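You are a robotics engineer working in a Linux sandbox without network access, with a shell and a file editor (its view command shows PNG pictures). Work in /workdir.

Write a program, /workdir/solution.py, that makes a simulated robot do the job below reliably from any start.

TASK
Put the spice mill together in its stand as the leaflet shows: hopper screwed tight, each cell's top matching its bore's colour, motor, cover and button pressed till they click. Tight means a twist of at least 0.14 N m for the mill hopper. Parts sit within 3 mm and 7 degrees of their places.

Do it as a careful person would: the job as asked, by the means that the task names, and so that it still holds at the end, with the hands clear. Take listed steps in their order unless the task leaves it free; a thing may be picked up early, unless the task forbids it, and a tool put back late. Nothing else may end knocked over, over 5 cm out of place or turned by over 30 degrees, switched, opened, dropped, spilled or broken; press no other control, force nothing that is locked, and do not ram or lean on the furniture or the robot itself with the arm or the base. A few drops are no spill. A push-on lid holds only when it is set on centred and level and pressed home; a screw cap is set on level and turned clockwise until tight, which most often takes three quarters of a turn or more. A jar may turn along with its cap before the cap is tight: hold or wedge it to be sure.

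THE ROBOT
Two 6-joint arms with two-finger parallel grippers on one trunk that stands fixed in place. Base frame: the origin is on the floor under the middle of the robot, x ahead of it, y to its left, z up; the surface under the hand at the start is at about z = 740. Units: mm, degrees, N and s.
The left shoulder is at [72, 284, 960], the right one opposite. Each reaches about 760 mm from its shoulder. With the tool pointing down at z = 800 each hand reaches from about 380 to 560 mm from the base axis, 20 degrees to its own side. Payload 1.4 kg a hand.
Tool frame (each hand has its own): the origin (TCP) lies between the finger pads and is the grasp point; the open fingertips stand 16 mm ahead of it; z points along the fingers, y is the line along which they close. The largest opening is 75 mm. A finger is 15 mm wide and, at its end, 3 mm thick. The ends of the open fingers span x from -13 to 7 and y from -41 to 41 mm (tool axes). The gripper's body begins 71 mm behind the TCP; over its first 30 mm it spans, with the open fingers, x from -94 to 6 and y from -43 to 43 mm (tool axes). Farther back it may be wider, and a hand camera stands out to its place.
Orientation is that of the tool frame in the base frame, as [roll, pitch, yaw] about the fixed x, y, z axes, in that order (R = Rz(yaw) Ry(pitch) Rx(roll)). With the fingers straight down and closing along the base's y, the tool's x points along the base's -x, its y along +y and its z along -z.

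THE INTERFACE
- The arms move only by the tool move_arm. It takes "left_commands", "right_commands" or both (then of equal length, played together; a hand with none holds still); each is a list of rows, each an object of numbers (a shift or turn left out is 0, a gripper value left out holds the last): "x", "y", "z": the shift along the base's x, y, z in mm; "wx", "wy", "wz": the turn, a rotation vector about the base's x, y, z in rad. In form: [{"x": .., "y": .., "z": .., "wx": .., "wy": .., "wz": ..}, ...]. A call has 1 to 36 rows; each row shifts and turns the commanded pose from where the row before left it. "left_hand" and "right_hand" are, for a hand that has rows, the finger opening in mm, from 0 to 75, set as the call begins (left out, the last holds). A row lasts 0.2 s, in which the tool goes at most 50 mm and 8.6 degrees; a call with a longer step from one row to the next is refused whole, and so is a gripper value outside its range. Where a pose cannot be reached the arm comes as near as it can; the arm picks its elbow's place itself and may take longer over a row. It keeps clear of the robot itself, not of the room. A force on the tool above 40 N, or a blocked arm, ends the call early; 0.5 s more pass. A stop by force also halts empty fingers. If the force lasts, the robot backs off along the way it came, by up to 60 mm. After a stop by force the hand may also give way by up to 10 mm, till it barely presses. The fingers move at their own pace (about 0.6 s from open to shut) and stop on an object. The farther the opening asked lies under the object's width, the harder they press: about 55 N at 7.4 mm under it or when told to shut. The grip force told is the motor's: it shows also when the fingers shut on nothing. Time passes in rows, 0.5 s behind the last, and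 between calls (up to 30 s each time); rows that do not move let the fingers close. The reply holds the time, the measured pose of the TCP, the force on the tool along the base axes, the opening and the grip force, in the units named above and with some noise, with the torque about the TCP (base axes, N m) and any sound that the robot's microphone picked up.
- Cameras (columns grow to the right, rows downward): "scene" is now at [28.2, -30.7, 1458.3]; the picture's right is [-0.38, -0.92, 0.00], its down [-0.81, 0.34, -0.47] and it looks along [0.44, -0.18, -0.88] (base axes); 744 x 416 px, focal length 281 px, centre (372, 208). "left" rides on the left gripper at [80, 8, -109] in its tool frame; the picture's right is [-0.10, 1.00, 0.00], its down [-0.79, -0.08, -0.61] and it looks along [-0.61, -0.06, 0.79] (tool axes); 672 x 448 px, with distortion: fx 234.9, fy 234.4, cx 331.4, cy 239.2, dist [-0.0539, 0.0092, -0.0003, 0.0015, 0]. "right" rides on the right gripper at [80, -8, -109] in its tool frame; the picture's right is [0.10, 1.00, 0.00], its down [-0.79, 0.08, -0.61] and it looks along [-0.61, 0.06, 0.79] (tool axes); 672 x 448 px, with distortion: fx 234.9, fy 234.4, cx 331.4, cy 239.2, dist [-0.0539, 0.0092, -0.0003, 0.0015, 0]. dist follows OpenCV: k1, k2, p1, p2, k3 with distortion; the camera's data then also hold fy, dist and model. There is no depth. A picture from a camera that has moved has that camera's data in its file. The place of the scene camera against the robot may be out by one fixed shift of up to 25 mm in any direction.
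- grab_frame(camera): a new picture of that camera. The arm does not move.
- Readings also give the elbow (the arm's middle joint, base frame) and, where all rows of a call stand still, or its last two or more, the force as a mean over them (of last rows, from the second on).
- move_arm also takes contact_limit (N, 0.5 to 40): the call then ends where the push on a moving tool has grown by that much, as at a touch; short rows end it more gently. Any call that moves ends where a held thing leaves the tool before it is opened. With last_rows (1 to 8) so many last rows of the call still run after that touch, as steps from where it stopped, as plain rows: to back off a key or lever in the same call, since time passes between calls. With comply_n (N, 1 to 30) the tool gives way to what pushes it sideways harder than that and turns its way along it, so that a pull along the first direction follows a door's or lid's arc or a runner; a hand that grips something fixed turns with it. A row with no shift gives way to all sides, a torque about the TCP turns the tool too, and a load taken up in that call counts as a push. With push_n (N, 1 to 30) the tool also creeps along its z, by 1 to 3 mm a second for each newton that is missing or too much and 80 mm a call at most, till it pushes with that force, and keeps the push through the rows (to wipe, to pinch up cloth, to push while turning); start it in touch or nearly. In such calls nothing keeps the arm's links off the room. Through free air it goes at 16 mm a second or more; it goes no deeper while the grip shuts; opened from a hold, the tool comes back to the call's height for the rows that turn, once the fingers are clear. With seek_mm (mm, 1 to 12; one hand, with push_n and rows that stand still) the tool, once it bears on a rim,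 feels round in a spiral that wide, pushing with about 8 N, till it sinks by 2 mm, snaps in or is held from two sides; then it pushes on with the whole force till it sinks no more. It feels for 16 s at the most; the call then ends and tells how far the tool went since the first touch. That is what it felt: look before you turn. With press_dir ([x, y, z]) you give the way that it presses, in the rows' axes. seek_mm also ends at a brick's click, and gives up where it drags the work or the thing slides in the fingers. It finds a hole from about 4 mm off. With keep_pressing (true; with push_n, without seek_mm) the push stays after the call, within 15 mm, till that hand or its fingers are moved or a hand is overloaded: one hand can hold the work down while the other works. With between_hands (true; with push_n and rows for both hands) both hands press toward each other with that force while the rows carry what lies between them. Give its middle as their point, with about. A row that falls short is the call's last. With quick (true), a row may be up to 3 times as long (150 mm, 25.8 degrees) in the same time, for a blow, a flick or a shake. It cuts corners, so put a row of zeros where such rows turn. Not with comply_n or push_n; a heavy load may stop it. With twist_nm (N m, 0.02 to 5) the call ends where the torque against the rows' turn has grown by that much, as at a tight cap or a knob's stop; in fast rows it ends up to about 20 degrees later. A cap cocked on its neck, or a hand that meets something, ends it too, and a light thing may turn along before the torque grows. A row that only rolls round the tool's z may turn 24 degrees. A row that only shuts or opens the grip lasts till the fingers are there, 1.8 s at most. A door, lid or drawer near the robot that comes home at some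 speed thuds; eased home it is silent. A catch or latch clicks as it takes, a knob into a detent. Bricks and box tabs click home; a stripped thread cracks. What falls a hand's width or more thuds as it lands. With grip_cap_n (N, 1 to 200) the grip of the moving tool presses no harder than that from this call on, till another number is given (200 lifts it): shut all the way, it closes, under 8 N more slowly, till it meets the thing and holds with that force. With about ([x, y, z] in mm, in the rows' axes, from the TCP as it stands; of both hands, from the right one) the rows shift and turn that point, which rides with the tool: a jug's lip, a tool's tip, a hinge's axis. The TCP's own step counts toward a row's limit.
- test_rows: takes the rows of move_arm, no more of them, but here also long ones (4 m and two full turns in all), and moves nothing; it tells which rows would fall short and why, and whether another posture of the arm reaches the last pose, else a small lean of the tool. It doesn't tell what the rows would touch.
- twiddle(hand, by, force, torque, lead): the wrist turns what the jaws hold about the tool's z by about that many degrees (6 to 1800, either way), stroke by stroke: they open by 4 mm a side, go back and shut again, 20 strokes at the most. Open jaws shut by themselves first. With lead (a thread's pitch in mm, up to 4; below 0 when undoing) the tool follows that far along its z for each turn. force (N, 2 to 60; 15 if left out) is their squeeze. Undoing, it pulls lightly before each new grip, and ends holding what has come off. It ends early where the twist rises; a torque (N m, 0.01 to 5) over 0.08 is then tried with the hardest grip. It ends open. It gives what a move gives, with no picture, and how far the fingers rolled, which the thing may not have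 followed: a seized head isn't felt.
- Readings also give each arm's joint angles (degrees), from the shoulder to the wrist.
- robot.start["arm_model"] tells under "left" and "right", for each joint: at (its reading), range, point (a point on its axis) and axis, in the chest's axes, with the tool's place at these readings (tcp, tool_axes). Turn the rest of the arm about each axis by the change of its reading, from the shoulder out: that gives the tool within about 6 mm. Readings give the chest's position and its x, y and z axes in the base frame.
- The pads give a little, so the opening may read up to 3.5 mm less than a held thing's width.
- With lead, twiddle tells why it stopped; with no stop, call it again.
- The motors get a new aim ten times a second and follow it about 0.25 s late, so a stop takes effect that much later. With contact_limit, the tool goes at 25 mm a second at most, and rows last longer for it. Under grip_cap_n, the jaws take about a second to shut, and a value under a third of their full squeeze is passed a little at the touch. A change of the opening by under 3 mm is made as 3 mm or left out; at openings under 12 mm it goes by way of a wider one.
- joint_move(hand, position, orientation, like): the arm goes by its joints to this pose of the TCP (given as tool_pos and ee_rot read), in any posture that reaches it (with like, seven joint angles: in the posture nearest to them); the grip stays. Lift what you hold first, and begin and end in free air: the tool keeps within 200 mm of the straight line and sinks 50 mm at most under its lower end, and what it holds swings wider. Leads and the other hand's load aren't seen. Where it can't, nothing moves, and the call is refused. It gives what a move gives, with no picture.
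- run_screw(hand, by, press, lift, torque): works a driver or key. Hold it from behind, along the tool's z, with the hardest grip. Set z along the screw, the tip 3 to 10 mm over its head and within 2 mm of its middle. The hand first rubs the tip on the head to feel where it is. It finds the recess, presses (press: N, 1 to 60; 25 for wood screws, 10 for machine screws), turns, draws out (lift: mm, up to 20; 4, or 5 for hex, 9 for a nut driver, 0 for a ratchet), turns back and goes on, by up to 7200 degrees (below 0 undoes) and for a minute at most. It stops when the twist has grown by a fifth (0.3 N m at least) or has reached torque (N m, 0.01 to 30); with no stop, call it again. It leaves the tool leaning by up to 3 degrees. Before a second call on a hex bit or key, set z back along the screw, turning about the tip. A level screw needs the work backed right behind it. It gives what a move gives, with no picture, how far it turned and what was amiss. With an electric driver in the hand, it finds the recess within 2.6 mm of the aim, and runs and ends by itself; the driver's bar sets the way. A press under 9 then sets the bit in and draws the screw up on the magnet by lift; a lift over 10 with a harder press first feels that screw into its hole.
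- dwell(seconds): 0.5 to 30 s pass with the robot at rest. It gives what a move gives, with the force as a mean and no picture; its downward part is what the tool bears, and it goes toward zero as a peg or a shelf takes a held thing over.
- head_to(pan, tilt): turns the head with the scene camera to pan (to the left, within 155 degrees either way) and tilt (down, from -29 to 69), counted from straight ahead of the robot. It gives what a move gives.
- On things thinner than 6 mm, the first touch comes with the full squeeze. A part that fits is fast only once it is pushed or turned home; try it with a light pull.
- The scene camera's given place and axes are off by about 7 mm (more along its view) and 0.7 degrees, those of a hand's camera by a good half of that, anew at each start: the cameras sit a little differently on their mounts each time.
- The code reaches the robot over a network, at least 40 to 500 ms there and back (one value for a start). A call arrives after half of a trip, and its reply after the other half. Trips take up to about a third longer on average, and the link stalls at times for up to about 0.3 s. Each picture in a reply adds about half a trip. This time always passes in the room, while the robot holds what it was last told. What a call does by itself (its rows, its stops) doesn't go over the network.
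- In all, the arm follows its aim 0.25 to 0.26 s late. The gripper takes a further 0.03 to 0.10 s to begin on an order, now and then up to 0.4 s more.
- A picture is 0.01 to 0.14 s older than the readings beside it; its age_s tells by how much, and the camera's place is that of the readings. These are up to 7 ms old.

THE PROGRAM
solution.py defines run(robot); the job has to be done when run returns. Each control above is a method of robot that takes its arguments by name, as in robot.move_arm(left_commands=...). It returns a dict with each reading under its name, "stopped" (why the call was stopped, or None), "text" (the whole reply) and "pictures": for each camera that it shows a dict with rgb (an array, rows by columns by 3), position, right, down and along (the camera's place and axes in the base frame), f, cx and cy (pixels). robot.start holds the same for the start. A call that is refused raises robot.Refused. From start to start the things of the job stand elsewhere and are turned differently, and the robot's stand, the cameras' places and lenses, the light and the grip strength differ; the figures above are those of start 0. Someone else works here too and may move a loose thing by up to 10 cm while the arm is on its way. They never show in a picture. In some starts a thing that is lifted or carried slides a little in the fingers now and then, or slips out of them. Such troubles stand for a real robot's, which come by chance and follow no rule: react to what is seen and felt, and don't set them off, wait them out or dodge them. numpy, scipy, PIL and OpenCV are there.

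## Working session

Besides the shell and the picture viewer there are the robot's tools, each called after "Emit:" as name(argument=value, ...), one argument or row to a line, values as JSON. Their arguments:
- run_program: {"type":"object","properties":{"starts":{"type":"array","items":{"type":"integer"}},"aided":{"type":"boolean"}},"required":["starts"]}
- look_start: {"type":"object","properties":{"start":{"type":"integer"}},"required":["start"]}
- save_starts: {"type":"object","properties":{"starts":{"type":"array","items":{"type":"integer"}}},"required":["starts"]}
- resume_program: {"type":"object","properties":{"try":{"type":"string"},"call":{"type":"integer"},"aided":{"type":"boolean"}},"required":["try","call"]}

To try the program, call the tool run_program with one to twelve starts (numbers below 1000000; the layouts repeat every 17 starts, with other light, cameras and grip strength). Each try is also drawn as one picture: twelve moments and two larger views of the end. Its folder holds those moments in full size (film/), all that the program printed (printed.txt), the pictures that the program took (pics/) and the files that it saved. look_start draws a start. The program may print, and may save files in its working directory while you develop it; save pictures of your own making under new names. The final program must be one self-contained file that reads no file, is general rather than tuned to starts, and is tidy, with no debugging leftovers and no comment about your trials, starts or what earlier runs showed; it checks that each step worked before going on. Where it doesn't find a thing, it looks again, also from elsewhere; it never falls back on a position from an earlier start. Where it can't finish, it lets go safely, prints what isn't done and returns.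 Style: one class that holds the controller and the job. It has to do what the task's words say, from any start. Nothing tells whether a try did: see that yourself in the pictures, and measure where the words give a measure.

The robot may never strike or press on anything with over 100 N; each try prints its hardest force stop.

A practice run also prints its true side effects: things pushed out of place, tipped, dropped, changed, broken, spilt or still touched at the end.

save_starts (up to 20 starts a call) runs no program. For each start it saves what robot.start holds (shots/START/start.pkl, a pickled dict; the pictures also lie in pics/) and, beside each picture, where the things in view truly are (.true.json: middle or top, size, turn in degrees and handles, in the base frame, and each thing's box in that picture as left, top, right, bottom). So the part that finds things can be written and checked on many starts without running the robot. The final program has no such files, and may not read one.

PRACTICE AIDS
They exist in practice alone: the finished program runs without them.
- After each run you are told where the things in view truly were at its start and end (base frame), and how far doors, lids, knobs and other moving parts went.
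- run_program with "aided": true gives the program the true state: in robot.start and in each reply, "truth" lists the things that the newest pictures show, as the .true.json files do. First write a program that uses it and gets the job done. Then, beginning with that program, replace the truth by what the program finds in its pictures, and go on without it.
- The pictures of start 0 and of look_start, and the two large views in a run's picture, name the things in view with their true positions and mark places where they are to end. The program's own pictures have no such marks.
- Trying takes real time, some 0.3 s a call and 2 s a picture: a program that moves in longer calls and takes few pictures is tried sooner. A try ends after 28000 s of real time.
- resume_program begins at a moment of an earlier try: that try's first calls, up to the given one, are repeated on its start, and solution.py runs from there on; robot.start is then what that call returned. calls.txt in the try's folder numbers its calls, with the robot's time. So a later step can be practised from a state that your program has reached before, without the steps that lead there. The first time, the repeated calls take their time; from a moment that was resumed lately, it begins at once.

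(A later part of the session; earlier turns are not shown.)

```bash
cd /workdir && cp old/final_046.py solution.py && sed -n 1,420p src/e_job.py
```

```text
# ---------------------------------------------------------------- the job

STEPS = ("stand", "foot", "cone", "hopper", "motor", "cell0", "cell1", "cell2", "cell3", "cover", "button")
# Heights of a part's lower end over the table: where it ends, where it is let go, and where it enters.
SEAT = {"stand": 0, "foot": 8, "cone": 20, "hopper": 44, "motor": 77, "cell0": 105, "cell1": 105, "cell2": 101,
        "cell3": 101, "cover": 88, "button": 162}
LET_GO = {"foot": 8, "cone": 20, "hopper": 49, "motor": 78, "cell": 125, "cover": 89, "button": 164}
MOUTH = {"foot": 22, "cone": 52, "hopper": 52, "motor": 85, "cell": 135, "cover": 135, "button": 170}
PLAY = {"foot": 1.3, "cone": 1.3, "hopper": 0.9, "motor": 1.0, "cell": 0.7, "cover": 0.9, "button": 0.8}
BENEATH = {"foot": ["stand"], "cone": ["foot", "stand"], "hopper": ["foot", "cone", "stand"],
           "motor": ["hopper", "foot", "cone", "stand"], "cell": ["motor"], "cover": ["motor"], "button": ["cover"]}
LONG = ("cell", "cover")                        # these go from lying on the table straight to their seats
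CLICKS = ("motor", "cover", "button")
TIGHT = 0.22                                    # N m, with a margin over the twist that is asked
TRIES = 14                                      # how often a step is begun at most
DETOUR = 8                                      # the cost of setting a part aside and taking it anew

OTHER = {"left": "right", "right": "left"}
PARK = {hand: MIRROR[hand] @ pointing((130, -540, 1020), -75) @ MIRROR[hand] for hand in HANDS}
LOOKOUTS = [shift(*SHOULDER[:2]) @ turn(z=yaw) @ pointing((reach, 0, height), 0, pitch)
            for yaw, reach, height, pitch in ((25, 340, 990, 5), (55, 340, 990, 5), (-10, 340, 990, 5),
                                              (-40, 340, 990, 5), (40, 330, 900, -15), (-15, 280, 900, -15))]
STILL = {"x": 0.0}
DRIFT = np.diag([0] * 6 + [1.5, 1.5, 1.5, 0.3, 0.3, 0.3]) ** 2     # change of an arm's error over 100 mm
# How unsure the pose of a part is, in shift and turn.
SEEN = np.array([3, 3, 0.5, 0.3, 0.3, 3])
PUT_DOWN = np.array([5, 5, 0.5, 0.3, 0.3, 5])
SURVEYED = np.array([10, 10, 0.5, 0.3, 0.3, 10])
ASKEW = np.array([6, 6, 8, 10, 10, 5])
FALLEN = np.array([10, 10, 1, 3, 3, 12])
TUMBLED = np.array([8, 8, 4, 4, 4, 5])


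def end_up(name):
    """Whether a part ends with its top up (1) or down (-1)."""
    return -1 if name in ("cell2", "cell3") else 1


def nearer(pose):
    return "left" if pose[1, 3] > 0 else "right"


def bearing(hand, point):
    return heading(point - apply(MIRROR[hand], SHOULDER))


class MillJob:
    """Builds the mill. A step that goes wrong raises RuntimeError and is tried again from what is then seen."""

    def __init__(self, robot):
        self.robot, self.state = robot, robot.start
        self.random = np.random.default_rng(0)
        self.error = {hand: np.zeros(12) for hand in HANDS}
        self.doubt = {hand: np.diag([0.5, 0.8, 0.8, 2, 1.3, 2, 4, 4, 5, 0.5, 0.5, 0.5]) ** 2 for hand in HANDS}
        self.last_look = {hand: self.read(hand) for hand in HANDS}
        self.load = dict.fromkeys(HANDS)
        self.told, self.mount = {}, {}
        for hand in HANDS:
            picture = robot.start["pictures"][hand]
            self.told[hand] = inv(self.read(hand)) @ camera_pose(picture)
            self.mount[hand] = calibrate(make_view(picture, self.told[hand]), self.gap(hand))[0]
        self.things, self.unsure, self.built, self.clicked = {}, {}, [], False
        self.lost, self.refuted, self.fallen, self.failures = dict.fromkeys(STEPS), [], set(), 0
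        self.scene_shift, self.sightings, self.fixes = np.zeros(3), {}, []
        self.scene = self.first_scene = None
        self.space, self.room = GRID[..., 2] - TABLE - 140, None

    # ------------------------------------------------------------ readings

    def listen(self, reply):
        self.clicked |= "snap" in (reply.get("heard") or "")
        return reply

    def picture(self, camera):
        return self.listen(self.robot.grab_frame(camera=camera))["pictures"][camera]

    def read(self, hand):
        return euler(self.state[hand + "_tool_pos"], self.state[hand + "_ee_rot"])

    def gap(self, hand):
        return self.state[hand + "_finger_gap"]

    def actual(self, hand, reading=None):
        """Where the tool truly is at a reading, as far as the pictures have told."""
        reading = self.read(hand) if reading is None else reading
        return moved(reading, error_map(hand, reading) @ self.error[hand])

    def reading(self, hand, tool):
        """What the arm has to read for the tool to be truly at a pose."""
        rough = moved(tool, -error_map(hand, tool) @ self.error[hand])
        return moved(tool, -error_map(hand, rough) @ self.error[hand])

    def held(self, hand):
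        return self.actual(hand) @ self.load[hand][1]

    # ------------------------------------------------------------ moving

    def play(self, hand, readings, rest=0, **options):
        """Lead the arm through these readings; tells why it was stopped, if it was."""
        steps = [offset(one, other) for one, other in zip([self.read(hand), *readings], readings)]
        rows = [dict(zip(("x", "y", "z", "wx", "wy", "wz"), np.r_[step[:3], np.radians(step[3:])].tolist()))
                for step in steps] + [STILL] * rest
        for first in range(0, len(rows), 36):
            self.state = self.listen(self.robot.move_arm(**{hand + "_commands": rows[first:first + 36]}, **options))
            stopped = self.state["stopped"]
            if self.load[hand]:
                if "left the tool" in (stopped or "") or self.gap(hand) < width(*self.load[hand]) - 4.5:
                    self.note_slip(hand)
            if stopped:
                return stopped
        return None

    def note_slip(self, hand):
        """The held part is gone: into its seat if it was over that, else to some place on the table."""
        name = self.load[hand][0]
        pose, self.load[hand] = self.held(hand), None
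        self.fallen.add(name)
        if self.over_stand(name, pose, 25):
            self.mount_part(name)
        else:
            self.lost[name] = middle(name, pose)
        raise RuntimeError(f"the {kind(name)} slipped out of the fingers")

    def straight(self, hand, start, goal, pace):
        """Readings on the straight way between two, pace mm apart at most."""
        step = offset(start, goal)
        bend = abs(joints_for(hand, goal) - joints_for(hand, start)).max()
        count = int(max(norm(step[:3]) / pace, norm(step[3:]) / 5, bend / 4)) + 1
        return [moved(start, step * share / count) for share in range(1, count + 1)]

    def line(self, hand, *tools, pace=15.0, rest=0, **options):
        """Move the tool straight to one pose after another."""
        corners = [self.read(hand)] + [self.reading(hand, tool) for tool in tools]
        readings = [pose for ends in zip(corners, corners[1:]) for pose in self.straight(hand, *ends, pace)]
        return self.play(hand, readings, rest, **options)

    def settle(self, hand, tool, within):
        """Repeat a small move till the tool has come to rest right over a pose."""
        for _ in range(5):
            if norm(offset(self.actual(hand), tool)[:2]) > within:
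                self.line(hand, tool)

    def grip(self, hand, gap):
        self.play(hand, [], 1, **{hand + "_hand": float(gap)})

    def lower(self, hand, depth, force=4.0):
        """Go straight down till a touch, by depth at most; tells how far the tool went."""
        start = self.read(hand)
        self.play(hand, self.straight(hand, start, shift(z=-depth) @ start, 1.5), 1, contact_limit=force)
        return start[2, 3] - self.read(hand)[2, 3]

    def clearance(self, hand, joints, carried, skip=()):
        """The least distance of an arm and the balls it carries from everything else, for a stack of joints."""
        centres, radii = arm_balls(hand, joints, carried)
        foreign = ndimage.map_coordinates(self.space, np.moveaxis(centres - GRID[0, 0, 0], -1, 0) / 10, order=1,
                                          mode="nearest")
        room = np.minimum(distance_to_body(centres), foreign)
        for name, pose in self.things.items():
            if name not in skip:
                room = np.minimum(room, distance_to(name, pose, centres))
        other = OTHER[hand]
        spots, sizes = arm_balls(other, joints_for(other, self.actual(other))[None],
                                 hand_balls(self.gap(other), self.load[other]))
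        box = centres.min((0, 1)) - 150, centres.max((0, 1)) + 150
        for spot, size in zip(spots[0], sizes):
            if (box[0] < spot).all() and (spot < box[1]).all():
                room = np.minimum(room, norm(centres - spot, axis=-1) - size - 10)
        return (room - radii).min(1)

    def route(self, hand, tool):
        """Joint angles, in small steps, that lead the arm through free air to a pose; None if no way is found."""
        ends = joints_for(hand, np.array([self.actual(hand), tool]))
        carried = hand_balls(self.gap(hand), self.load[hand])
        tight = self.clearance(hand, ends, carried) - 2

        def fill(corners, degrees):
            return np.vstack([np.linspace(one, other, int(abs(other - one).max() / degrees) + 2)[1:]
                              for one, other in zip(corners, corners[1:])])

        def margin(corners):
            path = fill(corners, 2.5)
            away = abs(path[:, None] - ends).max(2)
            return (self.clearance(hand, path, carried) - np.minimum((tight + 0.7 * away).min(1), 30)).min()

        routes = [ends]
        for _ in range(400):
            shares = np.sort(self.random.uniform(-0.1, 1.1, self.random.integers(1, 3)))[:, None]
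            raised = self.random.normal([0, -1, 0.4, 0.3, 0, 0], [0.4, 0.6, 0.8, 0.8, 0.5, 0.5], (len(shares), 6))
            via = ends[0] + shares * (ends[1] - ends[0]) + raised * self.random.uniform(5, 40)
            routes.append([ends[0], *np.clip(via, LOWEST + 15, HIGHEST - 15), ends[1]])
        routes.sort(key=lambda corners: norm(np.diff(corners, axis=0), axis=1).sum())
        return next((fill(corners, 0.5) for corners in routes if tight[1] >= -2 and margin(corners) >= 0), None)

    def follow(self, hand, path, rest=0, **options):
        """Move the arm along a route."""
        poses, readings, last = self.reading(hand, tool_at(hand, path)), [self.read(hand)], path[0]
        for joints, pose in zip(path[:-1], poses):
            step = offset(readings[-1], pose)
            if norm(step[:3]) > 32 or norm(step[3:]) > 6.5 or abs(joints - last).max() > 5.5:
                readings.append(pose)
                last = joints
        stopped = self.play(hand, readings[1:] + [poses[-1]], rest, **options)
        if stopped or norm(offset(self.read(hand), poses[-1])[:3]) > 40:
            raise RuntimeError(f"the {hand} arm did not get where it was sent")

    def travel(self, hand, tool, rest=0, **options):
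        """Take the arm through free air to a pose; where there is no way, raise it a little for the next attempt."""
        path = self.route(hand, tool)
        if path is None:
            if self.actual(hand)[2, 3] < PARK[hand][2, 3] - 30:
                self.line(hand, shift(z=40) @ self.actual(hand), pace=6, contact_limit=10)
            raise RuntimeError(f"no free way for the {hand} arm")
        self.follow(hand, path, rest, **options)

    def park(self, hand):
        if norm(self.read(hand)[:3, 3] - PARK[hand][:3, 3]) > 50:
            self.travel(hand, PARK[hand], **({} if self.load[hand] else {hand + "_hand": 75.0}))

    # ------------------------------------------------------------ looking over the table

    def with_part(self, name):
        """A part and all that stands on it."""
        return self.built if name in self.built else [name]

    def group(self, name):
        return [(kind(other), inv(self.things[name]) @ self.things[other] if other != name else np.eye(4))
                for other in self.with_part(name)]

    def put(self, name, pose, doubt):
        """Note where a part, with all that stands on it, has been found."""
        for other, (_, place) in zip(self.with_part(name), self.group(name)):
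            self.things[other], self.unsure[other] = pose @ place, doubt
        self.lost.pop(name, None)
        self.sightings.pop(name, None)

    def lose(self, name):
        """Note that a part is not where it was thought to be."""
        self.lost[name] = middle(name, self.things[name])
        self.sightings.pop(name, None)
        if name not in self.built:
            del self.things[name]

    def refute(self, name):
        """Note that a part is not where it seemed to be, so that this place is doubted from now on."""
        self.refuted.append((kind(name), self.things[name]))
        self.lose(name)

    def rough(self, name):
        """Whether a part's pose is known only from afar."""
        return self.unsure[name][0] >= SURVEYED[0]

    def mount_part(self, name):
        """Note that a part has been let go over its seat."""
        self.things[name] = self.seat(name, SEAT[name] if kind(name) == "cell" else LET_GO[name])
        self.unsure[name] = self.unsure["stand"]
        self.built.append(name)

    def over_stand(self, name, pose, within=45):
        return bool(self.built) and norm((middle(name, pose) - self.things["stand"][:3, 3])[:2]) < within

    def cover(self, view, name, margin):
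        """The pixels of a part and of all that stands on it."""
        return np.any([silhouette(view, other, self.things[other], margin) for other in self.with_part(name)], 0)

    def candidates(self, view, difference, name):
        """Poses in which a view may show a part, with their merits."""
        part, group = kind(name), self.group(name)
        if name not in self.lost:
            pose = self.things[name]
            return [rated(view, group, score, frame(way) @ pose)
                    for score, way in likeness(view, difference, [(part, pose)], 12)[:1]]
        last, scene = self.lost[name], self.scene_view(self.scene)
        usual = attitudes("motor" if len(group) > 4 else part)
        hits = search(view, difference, group, usual)
        if last is not None and name not in self.built:
            hits += [(merit - 0.1 * (name not in self.fallen), pose)
                     for merit, pose in search(view, difference, group, upset(part))]

        def objection(pose):
            centre = middle(part, pose)
            doubt = sum(0.02 + 0.14 * (angle(pose[:3, 2], other[:3, 2]) < 30) for what, other in self.refuted
                        if what == part and norm(centre - middle(part, other)) < 30)
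            if last is None:
                return doubt
            pixels = self.scene.novelty[silhouette(scene, part, pose, 1)]
            novelty = max(pixels.sum() / max(pixels.size, 1), -1 if name in self.fallen else 0)
            return doubt + max(norm((centre - last)[:2]) - 150, 0) / 5000 - 0.18 * novelty

        return [(merit - objection(pose), pose) for merit, pose in hits]

    def detect(self, view, difference, names, leniency=0.0):
        """Search a view for parts, the likeliest first; the view turns blind where they are found."""
        hits, known = [], {}
        for name in names:
            key = kind(name) if name in self.lost and self.lost[name] is None else name
            known[key] = known[key] if key in known else self.candidates(view, difference, name)
            hits += [(merit, name, pose) for merit, pose in known[key] if merit > MERIT[kind(name)] - leniency]
        missing = list(names)
        for _, name, pose in sorted(hits, key=lambda hit: -hit[0]):
            mask = silhouette(view, name, pose, 1)
            if name in missing and mask.any() and view.blind[mask].mean() < 0.45:
                missing.remove(name)
                self.put(name, pose, FALLEN if name in self.fallen else SURVEYED)
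                view.blind[self.cover(view, name, 1)] = 1
                if not view.lens.any():
                    self.sightings[name] = view.eye - self.scene_shift, unit(middle(name, pose) - view.eye)
        for name in missing:
            if name not in self.lost:
                self.lose(name)

    def scene_view(self, scene):
        return make_view(scene.picture, frame(self.scene_shift) @ camera_pose(scene.picture))

    def survey(self, wanted):
        """With the arms out of the way, find the parts on the table and chart what else stands there."""
        for hand in HANDS:
            self.park(hand)
        scene = SimpleNamespace(picture=self.picture("scene"), clutter=False)
        view, earlier, first = self.scene_view(scene), self.scene or scene, self.first_scene or scene
        scene.difference, scene.free = contrast(view)
        changed = changes(self.scene_view(first), view)
        scene.novelty = 1.0 * (changed & ~scene.free) - (first.clutter & ~changed)
        self.scene, self.first_scene = scene, first
        changed = changes(self.scene_view(earlier), view)
        stirred = []
        for name, pose in self.things.items():
            mask = silhouette(view, name, pose, 1)
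            if name in self.built or self.over_stand(name, pose) or changed[mask].sum() <= 0.08 * mask.sum():
                view.blind[mask] |= "stand" not in self.lost or name not in self.built
            else:
                stirred.append(name)
        self.detect(view, scene.difference, stirred, 0.08)
        self.detect(view, scene.difference, [name for name, last in self.lost.items()
                                             if last is None or name == wanted or name in stirred])
        if wanted in self.lost:
            self.detect(view, scene.difference, [wanted], 0.1)
        self.redraw()
        scene.clutter = ~scene.free

    def redraw(self):
        """Chart all that the last survey showed and that is not known to be a part of the mill."""
        view = self.scene_view(self.scene)
        for name, pose in self.things.items():
            if name not in self.lost and not (name in self.fallen and self.rough(name)):
                self.scene.free |= silhouette(view, name, pose, 3)
        self.space, self.room = chart(view, self.scene.difference, self.scene.free)

    def correct_scene(self, name):
        """Use a part that a hand has just measured to learn where the scene camera truly is."""
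        eye, ray = self.sightings.pop(name)
        self.fixes.append((np.eye(3) - np.outer(ray, ray), middle(name, self.things[name]) - eye))
        for _ in range(3):
            weights = [1 / (1 + (norm(across @ (way - self.scene_shift)) / 12) ** 2) for across, way in self.fixes]
            self.scene_shift = np.linalg.solve(
                0.01 * np.eye(3) + sum(weight * across for weight, (across, _) in zip(weights, self.fixes)),
                sum(weight * across @ way for weight, (across, way) in zip(weights, self.fixes)))
        for other, (eye, ray) in self.sightings.items():
            start, centre = eye + self.scene_shift, middle(other, self.things[other])
            way = start + ray * (centre[2] - start[2]) / ray[2] - centre
            for member in self.with_part(other):
                self.things[member] = frame(way) @ self.things[member]
        self.redraw()

    def scan(self, view, name):
        """Search a hand camera's view for a lost part."""
        view = halved(view)
        difference = contrast(view)[0]
        for other, pose in self.things.items():
            if other not in self.lost and sees(view, middle(other, pose)):
                view.blind[silhouette(view, other, pose, 1)] = 1
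        self.detect(view, difference, [name], 0.01 * min(self.failures, 8))

    def find(self, name):
        """Look for a part that is not where it was: from the head, then with the hands from several places."""
        self.survey(name)
        last = self.lost.get(name)
        stations = [(hand, shift(*self.random.uniform(-30, 30, 2)) @ MIRROR[hand] @ tool @ MIRROR[hand])
                    for tool in LOOKOUTS for hand in HANDS]
        if last is not None:
            stations.sort(key=lambda station: norm(apply(station[1], [-100, 0, 200]) - last))
        for hand, tool in stations:
            if name in self.lost:
                self.park(OTHER[hand])
                if np.isfinite(self.strain(hand, tool[None], 75)[0]):
                    self.travel(hand, tool, 4)
                    self.scan(self.view(hand), name)
        if name in self.lost:
            self.lost[name] = np.array([450.0, 0, TABLE]) if last is None else last
            raise RuntimeError(f"the {kind(name)} is nowhere to be seen")
        self.redraw()

    # ------------------------------------------------------------ measuring with a hand's camera

    def view(self, hand):
        picture = self.picture(hand)
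        reading = camera_pose(picture) @ inv(self.told[hand])
        gone = offset(self.last_look[hand], reading)
        self.doubt[hand] = self.doubt[hand] + DRIFT * min(0.15 + norm(gone[:3]) / 100 + norm(gone[3:]) / 30, 2)
        self.last_look[hand] = reading
        view = make_view(picture, self.actual(hand, reading) @ self.mount[hand])
        for which, tool, margin in ((hand, self.actual(hand, reading), 2), (OTHER[hand], self.actual(OTHER[hand]), 5)):
            for corners in (finger(self.gap(which), -1), finger(self.gap(which), 1), PALM):
                if which == hand or sees(view, apply(tool, corners)).any():
                    hide(view, apply(tool, corners), margin)
        return view

    def bodies(self, but=()):
        """All parts that could hide something in a view."""
        poses = {**self.things, **{load[0]: self.held(hand) for hand, load in self.load.items() if load}}
        return [(kind(name), pose) for name, pose in poses.items() if name not in but]

    def locate(self, hand, view, names):
        """Find parts that stand together; corrects both their place and the arm's error. Tells whether it did."""
        if names[0] in self.fallen - {"stand", *self.built}:
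            spread = np.diag(np.maximum(self.unsure[names[0]], [6, 6, 4, 2, 2, 5])) ** 2.0
            pose = other_attitude(view, kind(names[0]), self.things[names[0]], spread, self.bodies(names))
            if pose is not None:
                self.things[names[0]], self.unsure[names[0]] = pose, TUMBLED
```

```bash
cd /workdir && sed -n 420,720p src/e_job.py
```

```text
                self.things[names[0]], self.unsure[names[0]] = pose, TUMBLED
        guess = self.things[names[0]]
        group = [(kind(name), inv(guess) @ self.things[name]) for name in names]
        pivot = np.mean([middle(name, self.things[name]) for name in names], 0)
        lever = np.eye(6)
        lever[:3, 3:] = np.radians(np.cross(pivot - self.last_look[hand][:3, 3], np.eye(3)))
        effect = -lever @ error_map(hand, self.last_look[hand])
        spread = effect @ self.doubt[hand] @ effect.T + np.diag(self.unsure[names[0]]) ** 2
        part, least, others = group[0][0], MATCH, self.bodies(names)
        if names[0] in self.built:
            pose, match, left, start = *fit(view, group, guess, spread, others), guess
        else:
            flips = lying(guess) and names[0] not in self.fallen
            pose, match, left, start = fit_loose(view, part, guess, spread, others, self.rough(names[0]), flips)
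            least += 0.16 if part in ("cell", "button", "motor") else 0.1 if names[0] in self.fallen else 0.04
        if match < least:
            return False
        local = frame(apply(inv(start), pivot))
        gain = self.doubt[hand] @ effect.T @ inv(spread)
        self.error[hand] = self.error[hand] + gain @ offset(start @ local, pose @ local)
        self.doubt[hand] = self.doubt[hand] - gain @ (spread - left) @ gain.T
        camera = self.actual(hand, self.last_look[hand]) @ self.mount[hand]
        change = camera @ inv(view.pose) @ pose @ inv(guess)
        together = self.with_part(names[0])
        for name in together:
            self.things[name] = change @ self.things[name]
            self.unsure[name] = SEEN if norm(pivot - view.eye) < 300 else SURVEYED
        view.pose, view.eye = camera, camera[:3, 3]
        if together[0] in self.sightings:
            self.correct_scene(together[0])
        return True

    def expect(self, hand, view, names):
        """Locate parts; if they are not about where they were, search the view, and else count them as lost."""
        if self.locate(hand, view, names):
            return
        name = self.with_part(names[0])[0]
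        if not self.rough(names[0]):
            self.unsure[names[0]] = FALLEN if name in self.fallen else SURVEYED
            if self.locate(hand, view, names):
                return
        self.refute(name)
        if name not in self.built:
            self.scan(view, name)
            if name not in self.lost:
                if self.locate(hand, view, names):
                    return
                self.refute(name)
        raise RuntimeError(f"the {kind(name)} is not where it seemed to be")

    def study(self, name, hand):
        """Measure a part from close by with a hand's camera; tells whether that gets there."""
        self.park(OTHER[hand])
        pose = self.things[name]
        if name == "button" and lying(pose):
            near = self.watch(hand, middle(name, pose), pose[:3, 2], slant=-20)
        else:
            near = self.watch(hand, middle(name, pose), slant=32 if name == "stand" else 15)
        if near:
            self.expect(hand, self.view(hand), self.with_part(name))
            self.redraw()
        return near

    def check_load(self, hand, view):
        """Measure how the held part sits in the fingers."""
        name, place = self.load[hand]
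        tool = view.pose @ inv(self.mount[hand])
        axes = np.kron(np.eye(2), tool[:3, :3])
        fits = [fit(view, [(kind(name), np.eye(4))], tool @ place, axes @ np.diag(doubt) ** 2 @ axes.T,
                    self.bodies([name])) for doubt in ([1.5, 0.7, 1.5, 0.5, 0.5, 0.5], [5, 0.7, 5, 1, 5, 1])]
        pose, match, _ = fits[int(fits[1][1] > fits[0][1] + 0.1)]
        if match >= MATCH:
            self.load[hand] = name, inv(tool) @ pose
        return match

    def compare(self, hand, eyes):
        """Measure the held part against its seat with these hands' cameras, its own last; gives those that saw it."""
        name = self.load[hand][0]
        beneath = BENEATH[kind(name)]
        before = self.things[beneath[0]]
        guess, weights, sums, saw = self.held(hand), np.zeros((6, 6)), np.zeros(6), []
        for eye in eyes:
            view = self.view(eye)
            if eye == hand:
                self.expect(hand, view, beneath)
            elif not self.locate(eye, view, beneath):
                continue
            change = self.things[beneath[0]] @ inv(before)
            start = self.held(hand) if eye == hand else change @ guess
            spread = np.diag([2, 2, 2, 1, 1, 1] if eye == hand else [3, 3, 3, 2, 2, 2]) ** 2.0
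            pose, match, _ = fit(view, [(kind(name), np.eye(4))], start, spread, self.bodies([name]))
            if match >= 0.7 * MATCH:
                saw.append(eye)
                pose, ray = inv(change) @ pose, unit(lower_end(name, pose) - view.eye)
                weight = np.diag([1, 1, 1, 0.05, 0.05, 0.05]) + np.kron(np.diag([-0.99, 1]), np.outer(ray, ray))
                weights += weight
                sums += weight @ np.r_[lower_end(name, pose) - lower_end(name, guess), swing(guess[:3, 2], pose[:3, 2])]
        step = np.linalg.solve(weights + np.diag([0.03] * 3 + [0.2] * 3), sums)
        pose = self.things[beneath[0]] @ inv(before) @ moved(guess, step, lower_end(name, guess))
        self.load[hand] = name, inv(self.actual(hand)) @ pose
        return saw

    # ------------------------------------------------------------ choosing poses

    def seat(self, name, height):
        """The pose of a part on the axis of its seat, with its lower end at a height over the table."""
        under = BENEATH[kind(name)][0]
        across = BORES[int(name[-1])] if kind(name) == "cell" else (0, 0)
        pose = self.things[under] @ shift(*across, height - SEAT[under])
        return pose if end_up(name) > 0 else pose @ shift(z=HEIGHT["cell"]) @ turn(x=180)

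    def top(self):
        """The height of the stack over the table."""
        return max(SEAT[name] + HEIGHT[kind(name)] for name in self.built)

    def whim(self, count):
        """Random costs that grow with each failure, so that a step is not tried the same way again."""
        return self.random.uniform(0, 0.2 + min(self.failures, 4), count)

    def strain(self, hand, tools, gap, skip=(), lifts=(), wanted=12, leeway=0):
        """What speaks against each tool pose and the lifted ones, with open fingers; infinite if it can't be taken."""
        cost = (joints_for(hand, tools)[:, 5] / 150) ** 2
        worst = np.zeros(len(tools))
        for poses in (tools, *lifts):
            joints = joints_for(hand, self.reading(hand, poses))
            spare = np.minimum(joints - LOWEST, HIGHEST - joints).min(1)
            extra = (np.maximum(15 - spare, 0) / 8) ** 2 + (np.maximum(55 - joints[:, 2], 0) / 20) ** 2
            worst = np.maximum(worst, np.where(spare > 3, extra, np.inf))
        cost += worst
        worst = np.zeros(len(tools))
        for poses, apart, least in [(tools, gap, 0.5 - leeway)] + [(poses, 75, 0.5) for poses in lifts]:
            left = np.isfinite(cost + worst)
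            if left.any():
                room = self.clearance(hand, joints_for(hand, poses[left]), hand_balls(apart), skip)
                extra = np.where(room > least, (np.maximum(wanted - room, 0) / 8) ** 2, np.inf)
                worst[left] = np.maximum(worst[left], extra)
        return cost + worst

    def placings(self, hand, name, place, target):
        """Tool poses that put a part, held as place, on a target in any turn about the vertical, and their costs."""
        centre = frame(middle(name, target))
        tools = np.array([centre @ turn(z=yaw) @ inv(centre) @ target @ inv(place) for yaw in range(0, 360, 10)])
        pitch = np.degrees(np.arctan2(-tools[0, 2, 0], -tools[0, 2, 2]))
        if by_ends(place) or not -8 < pitch < 76:
            return tools, np.full(len(tools), np.inf)
        rise = 40 if name == "stand" else self.top() + 25 - LET_GO[kind(name)]
        cost = self.strain(hand, tools, WIDTH[kind(name)] + 6, [name], [shift(z=rise) @ tools])
        return tools, cost + ((pitch - 40) / 35) ** 2 + self.whim(len(tools))

    def choose(self, name, target, hands, tools, costs):
        """The hand and the one of these grasps by which a part is best taken to a target, or None."""
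        pose, sign = self.things[name], end_up(name)
        skip = [other for other in self.things
                if other == name or on_rest(name, pose) and on_rest(other, self.things[other])]
        gap, costs = opening(name, inv(tools[0]) @ pose), costs + self.whim(len(costs))
        options, best, least = [], None, np.inf
        for hand in hands:
            cost = costs + self.strain(hand, tools, gap, skip, [backed(tools, 70)], leeway=3 * min(self.failures, 3))
            options += [(cost[index], hand, index) for index in np.flatnonzero(np.isfinite(cost))]
        for cost, hand, index in sorted(options)[:150]:
            if cost < least:
                place, now = inv(tools[index]) @ pose, attitude(pose, sign)
                stuck = now > (kind(name) in LONG) and all(attitude(tool @ place, sign) >= now
                                                           for tool in landings(name, place))
                cost += min(self.placings(hand, name, place, target)[1].min(), DETOUR + 8 * stuck)
                if cost < least:
                    best, least = (hand, tools[index]), cost
        return best

    def plan(self, name, target, hands=HANDS):
        """The hand and grasp by which a part is best taken to a target."""
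        pose = self.things[name]
        slide = self.random.uniform(-6, 6) * min(self.failures, 3) if on_rest(name, pose) else 0
        best = self.choose(name, target, hands, *grasps(name, pose, end_up(name), slide))
        if not best and lying(pose) and name not in ("cone", "cover"):
            best = self.choose(name, target, hands, *end_grasps(name, pose))
        if not best:
            if not self.study(name, nearer(pose)):
                self.refute(name)
            raise RuntimeError(f"no way to grasp the {kind(name)}")
        return best

    def free_spots(self, skip=()):
        """Points on the table before the robot, and the room round each."""
        spots, room = GRID[14:46:2, ::2, 0].reshape(-1, 3), self.room[14:46:2, ::2].ravel()
        for name, pose in self.things.items():
            if name not in skip:
                room = np.minimum(room, distance_to(name, pose, spots + [0, 0, 10]))
        return spots, room

    def work_place(self):
        """Where both arms work best on the stand: its pose there, or None if it is well where it is."""
        spots, room = self.free_spots(["stand"])
        near, far = np.sort([norm(spots - apply(MIRROR[hand], SHOULDER), axis=1) ** 2 - (SHOULDER[2] - TABLE) ** 2
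                             for hand in HANDS], 0) ** 0.5
        cost = ((near - 360) / 30) ** 2 + (np.maximum(far - 430, 0) / 60) ** 2 + (np.maximum(130 - room, 0) / 35) ** 2
        cost += (np.maximum(330 - spots[:, 0], 0) / 25) ** 2 + 100 * (room < 68)
        if "stand" in self.things:
            if cost[norm(spots - self.things["stand"][:3, 3], axis=1).argmin()] < cost.min() + 1.5:
                return None
        return frame(spots[cost.argmin()])

    def watch(self, hand, point, along=None, slant=32):
        """Take a hand's camera to a new place close to a point, if given along a direction; tells whether it could."""
        ways = np.array([(yaw, pitch, distance) for yaw in range(0, 360, 10) for pitch in range(-10, 51, 10)
                         for distance in (70, 90, 120, 160)])
        tools = np.array([pointing(point, yaw, pitch) @ frame(distance * unit(self.mount[hand][:3, 3]))
                          for yaw, pitch, distance in ways])
        eyes = (tools @ self.mount[hand])[:, :3, 3]
        cost = self.strain(hand, tools, 75, wanted=32) + ((ways[:, 1] - slant) / 20) ** 2 + ways[:, 2] / 35
        cost += 5 * (norm(eyes - (self.actual(hand) @ self.mount[hand])[:3, 3], axis=1) < 60)
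        cost += self.whim(len(cost)) * (self.failures > 0)
        if along is not None:
            cost += 8 * np.sin(np.radians(ways[:, 0] - heading(along))) ** 2
        around = [(kind(name), pose) for name, pose in self.things.items()
                  if norm((middle(name, pose) - point)[:2]) > 30]
        cost += 10 * (cast(around, point, unit(eyes - point))[0] < norm(eyes - point, axis=1))
        for _ in range(4):
            index = cost.argmin()
            path = self.route(hand, tools[index]) if np.isfinite(cost[index]) else None
            if path is not None:
                self.follow(hand, path, 3, **{hand + "_hand": 75.0})
                return True
            cost[norm(eyes - eyes[index], axis=1) < 50] = np.inf
        return False

    # ------------------------------------------------------------ handling

    def take(self, name, target):
        """Pick a part up, if possible so that it can go on to the target; gives the hand."""
        part = kind(name)
        for _ in range((name in self.fallen and self.rough(name)) * (1 + (part == "button"))):
            first = nearer(self.things[name])
            if not any(self.study(name, hand) for hand in (first, OTHER[first])):
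                self.refute(name)
                raise RuntimeError(f"the {part} is out of reach")
        hand, tool = self.plan(name, target)
        self.park(OTHER[hand])
        self.travel(hand, backed(tool, 70), 3, **{hand + "_hand": 75.0})
        self.expect(hand, self.view(hand), [name])
        better = self.plan(name, target, [hand])[1]
        if norm(offset(tool, better)[3:]) > 15 or norm(offset(tool, better)[:3]) > 15:
            self.travel(hand, backed(better, 70))
        place = inv(better) @ self.things[name]
        self.line(hand, backed(better, 40), rest=3, **{hand + "_hand": opening(name, place)})
        self.expect(hand, self.view(hand), [name])
        tool = self.things[name] @ inv(place)
        if abs(offset(better, tool)).max() > 12:
            raise RuntimeError(f"the {part} is not quite where it seemed to be")
        self.line(hand, backed(tool, 22), rest=1)
        self.line(hand, tool, pace=3, rest=1, contact_limit=12)
        miss = offset(self.actual(hand), tool)[:3]
        if norm(miss) < 6:
            self.settle(hand, shift(z=max(-miss[2], 0)) @ tool, 1.3)
            self.grip(hand, 0)
        if norm(miss) >= 6 or not -3.5 < self.gap(hand) - width(name, place) < 1.5 + 4 * (part == "motor"):
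            self.grip(hand, opening(name, place))
            self.line(hand, backed(tool, 70))
            self.unsure[name] = SURVEYED
            raise RuntimeError(f"the fingers did not close on the {part}")
        pose, self.clicked = self.things.pop(name), False
        self.load[hand] = name, squeezed(name, inv(self.actual(hand)) @ pose)
        rise = self.top() + 10 - LET_GO[part] if self.over_stand(name, pose) else 15
        self.line(hand, shift(z=rise) @ self.actual(hand), pace=6)
        self.line(hand, backed(self.actual(hand), 45), rest=3)
        self.check_load(hand, self.view(hand))
        return hand

    def let_go(self, hand, pose):
        """Open the fingers and draw back from the part, which stays at a pose."""
        name, place = self.load[hand]
        self.things[name], self.load[hand] = pose, None
        self.unsure[name] = PUT_DOWN
        self.grip(hand, min(width(name, place) + (8 if kind(name) == "cell" else 18), 75))
        self.line(hand, backed(self.actual(hand), 20), pace=6)
        self.line(hand, backed(self.actual(hand), 50), rest=3, **{hand + "_hand": 75.0})

    def set_down(self, hand, tool):
        """Put the held part on the table, where the tool is at a pose."""
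        name = self.load[hand][0]
        self.travel(hand, shift(z=40) @ tool)
        self.line(hand, shift(z=8) @ tool, rest=1)
        for _ in range(3):
            self.lower(hand, self.actual(hand)[2, 3] - tool[2, 3] + 7)
            if self.actual(hand)[2, 3] < tool[2, 3] + 4:
                break
        self.let_go(hand, settled(name, self.held(hand)))

    def set_aside(self, hand):
        """Put the held part on a free spot, as nearly upright as can be, from which it can be taken further."""
        name, place = self.load[hand]
        part, sign = kind(name), end_up(name)
        spots, room = self.free_spots()
        roomy = np.flatnonzero(room > min(max(HEIGHT[part] / 2, RADIUS[part]) + 20, room.max() - 10))
        best, least = None, np.inf
        for tool in landings(name, place):
            chosen = self.random.choice(roomy, 1500)
            moves = np.array([frame(spots[index]) @ turn(z=self.random.uniform(0, 360)) for index in chosen])
            usable = slack(hand, moves @ tool) > 8
            chosen, moves, pose = chosen[usable], moves[usable], shift(z=TABLE) @ tool @ place
            if not usable.any():
```

```bash
cd /workdir && sed -n 720,1000p src/e_job.py; cat src/f_run.txt
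```

```text
            if not usable.any():
                continue
            cost = (10 * (part == "cell"), 1 if part in LONG else 8, 30)[attitude(pose, sign)]
            cost += (np.maximum(90 - room[chosen], 0) / 40) ** 2
            cost += norm(moves[:, :2, 3] - self.actual(hand)[:2, 3], axis=1) / 300
            cost += self.strain(hand, moves @ tool, opening(name, place), lifts=[shift(z=45) @ moves @ tool])
            if lying(pose):
                again = grasp(name, settled(name, pose), grip_height(name, pose, sign), heading(sign * pose[:3, 2]),
                              -40 if part in ("foot", "hopper") else -30)
                again = moves @ shift(z=-TABLE) @ again
                cost += np.minimum(np.min([self.strain(taker, again, OPENING[part], lifts=[backed(again, 70)])
                                           + 0.5 * (taker != hand) for taker in HANDS], 0), 20)
            if cost.min() < least:
                best, least = moves[cost.argmin()] @ tool, cost.min()
        if best is None:
            raise RuntimeError(f"no place to set the {part} down")
        self.set_down(hand, best)

    def fetch(self, name, target):
        """Get a part into a hand so that it can go to a target; gives the hand and its pose there."""
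        for _ in range(4):
            if name in self.lost:
                self.find(name)
            hand = next((hand for hand, load in self.load.items() if load), None) or self.take(name, target)
            self.park(OTHER[hand])
            tools, costs = self.placings(hand, name, self.load[hand][1], target)
            if costs.min() < DETOUR + 3:
                return hand, tools[costs.argmin()]
            self.set_aside(hand)
        raise RuntimeError(f"the {kind(name)} can't be held as it has to be")

    def aligned(self, hand, pose):
        """The tool pose nearest to the present one that brings the held part to a pose, in any spin."""
        name, held = self.load[hand][0], self.held(hand)
        end = lower_end(name, held)
        return moved(self.actual(hand), np.r_[lower_end(name, pose) - end, swing(held[:3, 2], pose[:3, 2])], end)

    def hover(self, hand, height):
        """Bring the held part over its seat, with its lower end at a height."""
        now, tool = self.actual(hand), self.aligned(hand, self.seat(self.load[hand][0], height))
        rise = tool[2, 3] - now[2, 3]
        if abs(rise) > 4:
            self.line(hand, shift(z=rise) @ now if rise > 0 else shift(z=-rise) @ tool, tool, pace=5)
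        else:
            self.line(hand, tool, pace=5)
        self.settle(hand, tool, 0.5)

    def insert(self, name):
        """Set a part on its seat; gives the hands whose cameras then look at it."""
        part = kind(name)
        hand, tool = self.fetch(name, self.seat(name, LET_GO[part]))
        self.travel(hand, shift(z=self.top() + 25 - LET_GO[part]) @ tool, 3)
        view = self.view(hand)
        self.expect(hand, view, BENEATH[part])
        self.check_load(hand, view)
        height = max(self.top(), MOUTH[part]) + 6
        self.hover(hand, height)
        eyes, saw = [hand], []
        for attempt in range(12):
            if attempt == 6 or attempt < 3 and OTHER[hand] not in saw:
                if self.watch(OTHER[hand], lower_end(name, self.seat(name, MOUTH[part])), self.actual(hand)[:3, 1]):
                    eyes = [OTHER[hand], hand]
            saw = self.compare(hand, eyes)
            mouth = self.seat(name, MOUTH[part])
            miss = lower_end(name, self.held(hand)) - lower_end(name, mouth)
            tilt = angle(self.held(hand)[:3, 2], mouth[:3, 2])
            sure = saw == eyes or attempt > 1
            if sure and miss[2] < 9 and norm(miss[:2]) < PLAY[part] + 0.07 * attempt and tilt < 2.5:
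                needed = MOUTH[part] + miss[2] - LET_GO[part]
                if self.sink(hand, needed, 0 if part == "cell" else 4) > needed - min(3, (needed - miss[2]) / 2):
                    break
            if norm(miss[:2]) < 2.5:
                height = MOUTH[part] + 4
            self.hover(hand, height)
        else:
            self.hover(hand, self.top() + 25)
            self.set_aside(hand)
            self.fallen.add(name)
            self.unsure[name] = SURVEYED
            raise RuntimeError(f"the {part} does not go into its seat")
        self.mount_part(name)
        self.let_go(hand, self.things[name])
        return eyes

    def sink(self, hand, depth, beyond):
        """Lower the held part by a depth, and on till a touch by up to beyond; tells how far it went."""
        gone = 0
        for _ in range(4):
            step = self.lower(hand, depth + beyond - gone)
            gone += step
            if gone > depth - 2 or step < 1.5:
                break
        return gone

    def standing_out(self, hand, name):
        """Look at a part on the stack: how far it stands above its place, or None if it is not seen in line."""
        view = self.view(hand)
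        self.expect(hand, view, [other for other in self.built if other != name])
        found = fit_seated(view, kind(name), self.things[name], self.bodies([name]))
        if found is None:
            return None
        if name == "motor":
            self.things[name] = self.things[name] @ turn(z=heading((inv(self.things[name]) @ found)[:3, 0]))
        return (lower_end(name, found) - lower_end(name, self.seat(name, SEAT[name])))[2]

    def inspect(self, name, eyes, allowed):
        """Look at a part on the stack with these hands, then from new places, till it is seen low enough."""
        heights, first = [], nearer(self.things["stand"])
        for index, hand in enumerate([*eyes, first, OTHER[first]]):
            if index >= len(eyes):
                self.park(OTHER[hand])
                if kind(name) == "cell":
                    self.watch(hand, middle(name, self.things[name]) + [0, 0, 20], slant=5)
                else:
                    self.watch(hand, middle(name, self.things[name]))
            proud = self.standing_out(hand, name)
            if proud is not None and proud < allowed:
                return proud
            heights += [] if proud is None else [proud]
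        return min(heights, default=np.inf)

    def check_seat(self, name, eyes):
        """Make sure that a part that was let go sits in its seat; else it counts as loose again."""
        cell = kind(name) == "cell"
        allowed = 2.5 + (0 if cell else LET_GO[name] - SEAT[name]) + 2 * (name in CLICKS)
        proud = self.inspect(name, eyes, allowed)
        if cell and allowed <= proud < np.inf:
            proud = self.inspect(name, [self.press(name, proud, 18)], allowed)
        if proud < allowed:
            return
        self.built.remove(name)
        self.fallen.add(name)
        self.unsure[name], hand = ASKEW, OTHER[nearer(self.things["stand"])]
        if cell or not self.locate(hand, self.view(hand), [name]):
            self.lose(name)
        raise RuntimeError(f"the {kind(name)} does not sit in its seat")

    # ------------------------------------------------------------ fastening

    def press(self, name, proud, force):
        """Press a part down with the fingertips, harder and harder till it clicks; gives the hand."""
        for hand in HANDS:
            if norm(self.read(hand)[:2, 3] - self.things["stand"][:2, 3]) < 250:
                self.park(hand)

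        def poses(hand, above):
            spot = lower_end(name, self.seat(name, SEAT[name] + proud + BULK[kind(name)] + above))
            return np.array([pointing(spot, bearing(hand, spot), pitch) @ shift(z=-16) for pitch in range(2, 23, 4)])

        costs = {hand: self.strain(hand, poses(hand, 0), 0, self.built, [poses(hand, 25)]) + np.arange(6) ** 2 / 3
                 for hand in HANDS}
        hand = min(HANDS, key=lambda hand: costs[hand].min())
        choice = costs[hand].argmin()
        self.travel(hand, poses(hand, 25)[choice], 3)
        self.expect(hand, self.view(hand), self.built)
        self.line(hand, poses(hand, 14)[choice], rest=2, **{hand + "_hand": 22.0 if name == "cover" else 0.0})
        self.line(hand, poses(hand, 5)[choice], rest=1)
        self.lower(hand, 11 + proud)
        for push in range(6, force + 1, 6):
            if not self.clicked:
                self.play(hand, [], 5 + 3 * min(self.failures, 3), push_n=push, press_dir=[0, 0, -1])
        self.play(hand, [], 3, push_n=1, press_dir=[0, 0, -1])
        self.line(hand, shift(z=40) @ self.actual(hand), pace=6)
        self.line(hand, self.actual(hand), rest=3, **{hand + "_hand": 75.0})
        return hand

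    def snap(self, name):
        """Press a part till it clicks."""
        if not self.clicked:
            self.press(name, LET_GO[name] - SEAT[name], 30)
        if not self.clicked:
            raise RuntimeError(f"the {name} did not click")
        self.things[name] = shift(z=SEAT[name] - LET_GO[name]) @ self.things[name]

    def over_hopper(self, hand, yaw, height=76):
        spot = self.things["foot"][:3, 3] + [0, 0, height - SEAT["foot"]]
        return pointing(spot, bearing(hand, spot) + yaw)

    def stroke(self, hand, way, push):
        """Give the hopper half a turn, clockwise (way 1) or back (-1); tells whether it came tight."""
        self.line(hand, self.over_hopper(hand, 90 * way), pace=6, rest=1)
        self.line(hand, self.over_hopper(hand, 90 * way), rest=1)
        self.grip(hand, 0)
        if abs(self.gap(hand) + 1 - WIDTH["hopper"]) > 3:
            self.grip(hand, 75)
            self.line(hand, shift(z=55) @ self.actual(hand))
            raise RuntimeError("the fingers did not close on the hopper")
        turns = [self.reading(hand, self.over_hopper(hand, way * (90 - 7.5 * row))) for row in range(25)]
        turns = [frame(self.read(hand)[:3, 3] - turns[0][:3, 3]) @ pose for pose in turns[1:]]
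        tight = "torque grew" in (self.play(hand, turns, push_n=push, twist_nm=TIGHT if way > 0 else 1) or "")
        if tight and way > 0:
            self.play(hand, [self.read(hand) @ turn(z=2 * row) for row in range(1, 6)], 3, push_n=16)
        self.play(hand, [], 4, push_n=1)
        self.grip(hand, 72)
        return tight

    def screw(self, way):
        """Screw the hopper tight (way 1) or loose (-1), pressing it down so that the foot does not turn along."""
        for hand in HANDS:
            self.park(hand)
        hand = min(HANDS, key=lambda hand: self.strain(
            hand, np.array([self.over_hopper(hand, yaw) for yaw in (-90, -45, 0, 45, 90)]), 75, self.built).max())
        self.travel(hand, self.over_hopper(hand, 0, 130), 3)
        self.expect(hand, self.view(hand), ["stand", "foot"])
        self.line(hand, self.over_hopper(hand, 90 * way, 125), self.over_hopper(hand, 90 * way, 100), rest=1)
        tight = any(self.stroke(hand, way, push) for push in ([12] * 5 + [18] * 4 if way > 0 else [18, 8, 4]))
        self.line(hand, shift(z=55) @ self.actual(hand), rest=1)
        return tight

    def tighten(self):
        """Screw the hopper home; if it jams before that, undo it for a new start."""
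        if not self.screw(1):
            raise RuntimeError("the hopper does not come tight")
        self.things["hopper"] = self.seat("hopper", SEAT["hopper"])
        if self.inspect("hopper", [], 2.5) >= 2.5:
            self.screw(-1)
            raise RuntimeError("the hopper jams before it is home")

    # ------------------------------------------------------------ the steps

    def place_stand(self):
        """Bring the stand to where both arms can work on it, and have each arm's camera measure it."""
        if "stand" in self.sightings:
            self.unsure["stand"] = SURVEYED * [2.2, 2.2, 1, 1, 1, 1]
            self.study("stand", nearer(self.things["stand"]))
        target = self.work_place()
        if target is not None:
            hand, tool = self.fetch("stand", target)
            self.set_down(hand, tool)
            self.expect(hand, self.view(hand), ["stand"])
        for hand in HANDS:
            self.study("stand", hand)
        self.built.append("stand")

    def do(self, name):
        """One step of the leaflet, from wherever an earlier attempt has left it."""
        if "stand" in self.lost:
            self.find("stand")
        elif name not in [*self.lost, *self.built] and not any(self.load.values()):
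            self.survey(name)
        if name == "stand":
            self.place_stand()
            return
        self.check_seat(name, [] if name in self.built else self.insert(name))
        if name == "hopper":
            self.tighten()
        elif name in CLICKS:
            self.snap(name)

    def withdraw(self):
        """Put down what is still held and take both arms out of the way."""
        for hand in HANDS:
            if self.load[hand] and self.failures < TRIES // 2:
                self.set_aside(hand)
            elif self.load[hand]:
                self.lower(hand, self.actual(hand)[2, 3] - TABLE)
                self.let_go(hand, self.held(hand))
        for hand in HANDS:
            self.park(hand)

    def attempt(self, action, *arguments):
        """Begin an action again and again till it works; tells whether it did."""
        for failures in range(TRIES):
            self.failures = failures
            try:
                action(*arguments)
                return True
            except (RuntimeError, self.robot.Refused) as trouble:
                print(f"Trouble: {trouble}.")
        return False

    def run(self):
        for index, name in enumerate(STEPS):
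            if not self.attempt(self.do, name):
                print("Not done:", ", ".join(STEPS[index:]))
                break
        else:
            print("The mill is put together.")
        self.attempt(self.withdraw)


def run(robot):
    MillJob(robot).run()
```

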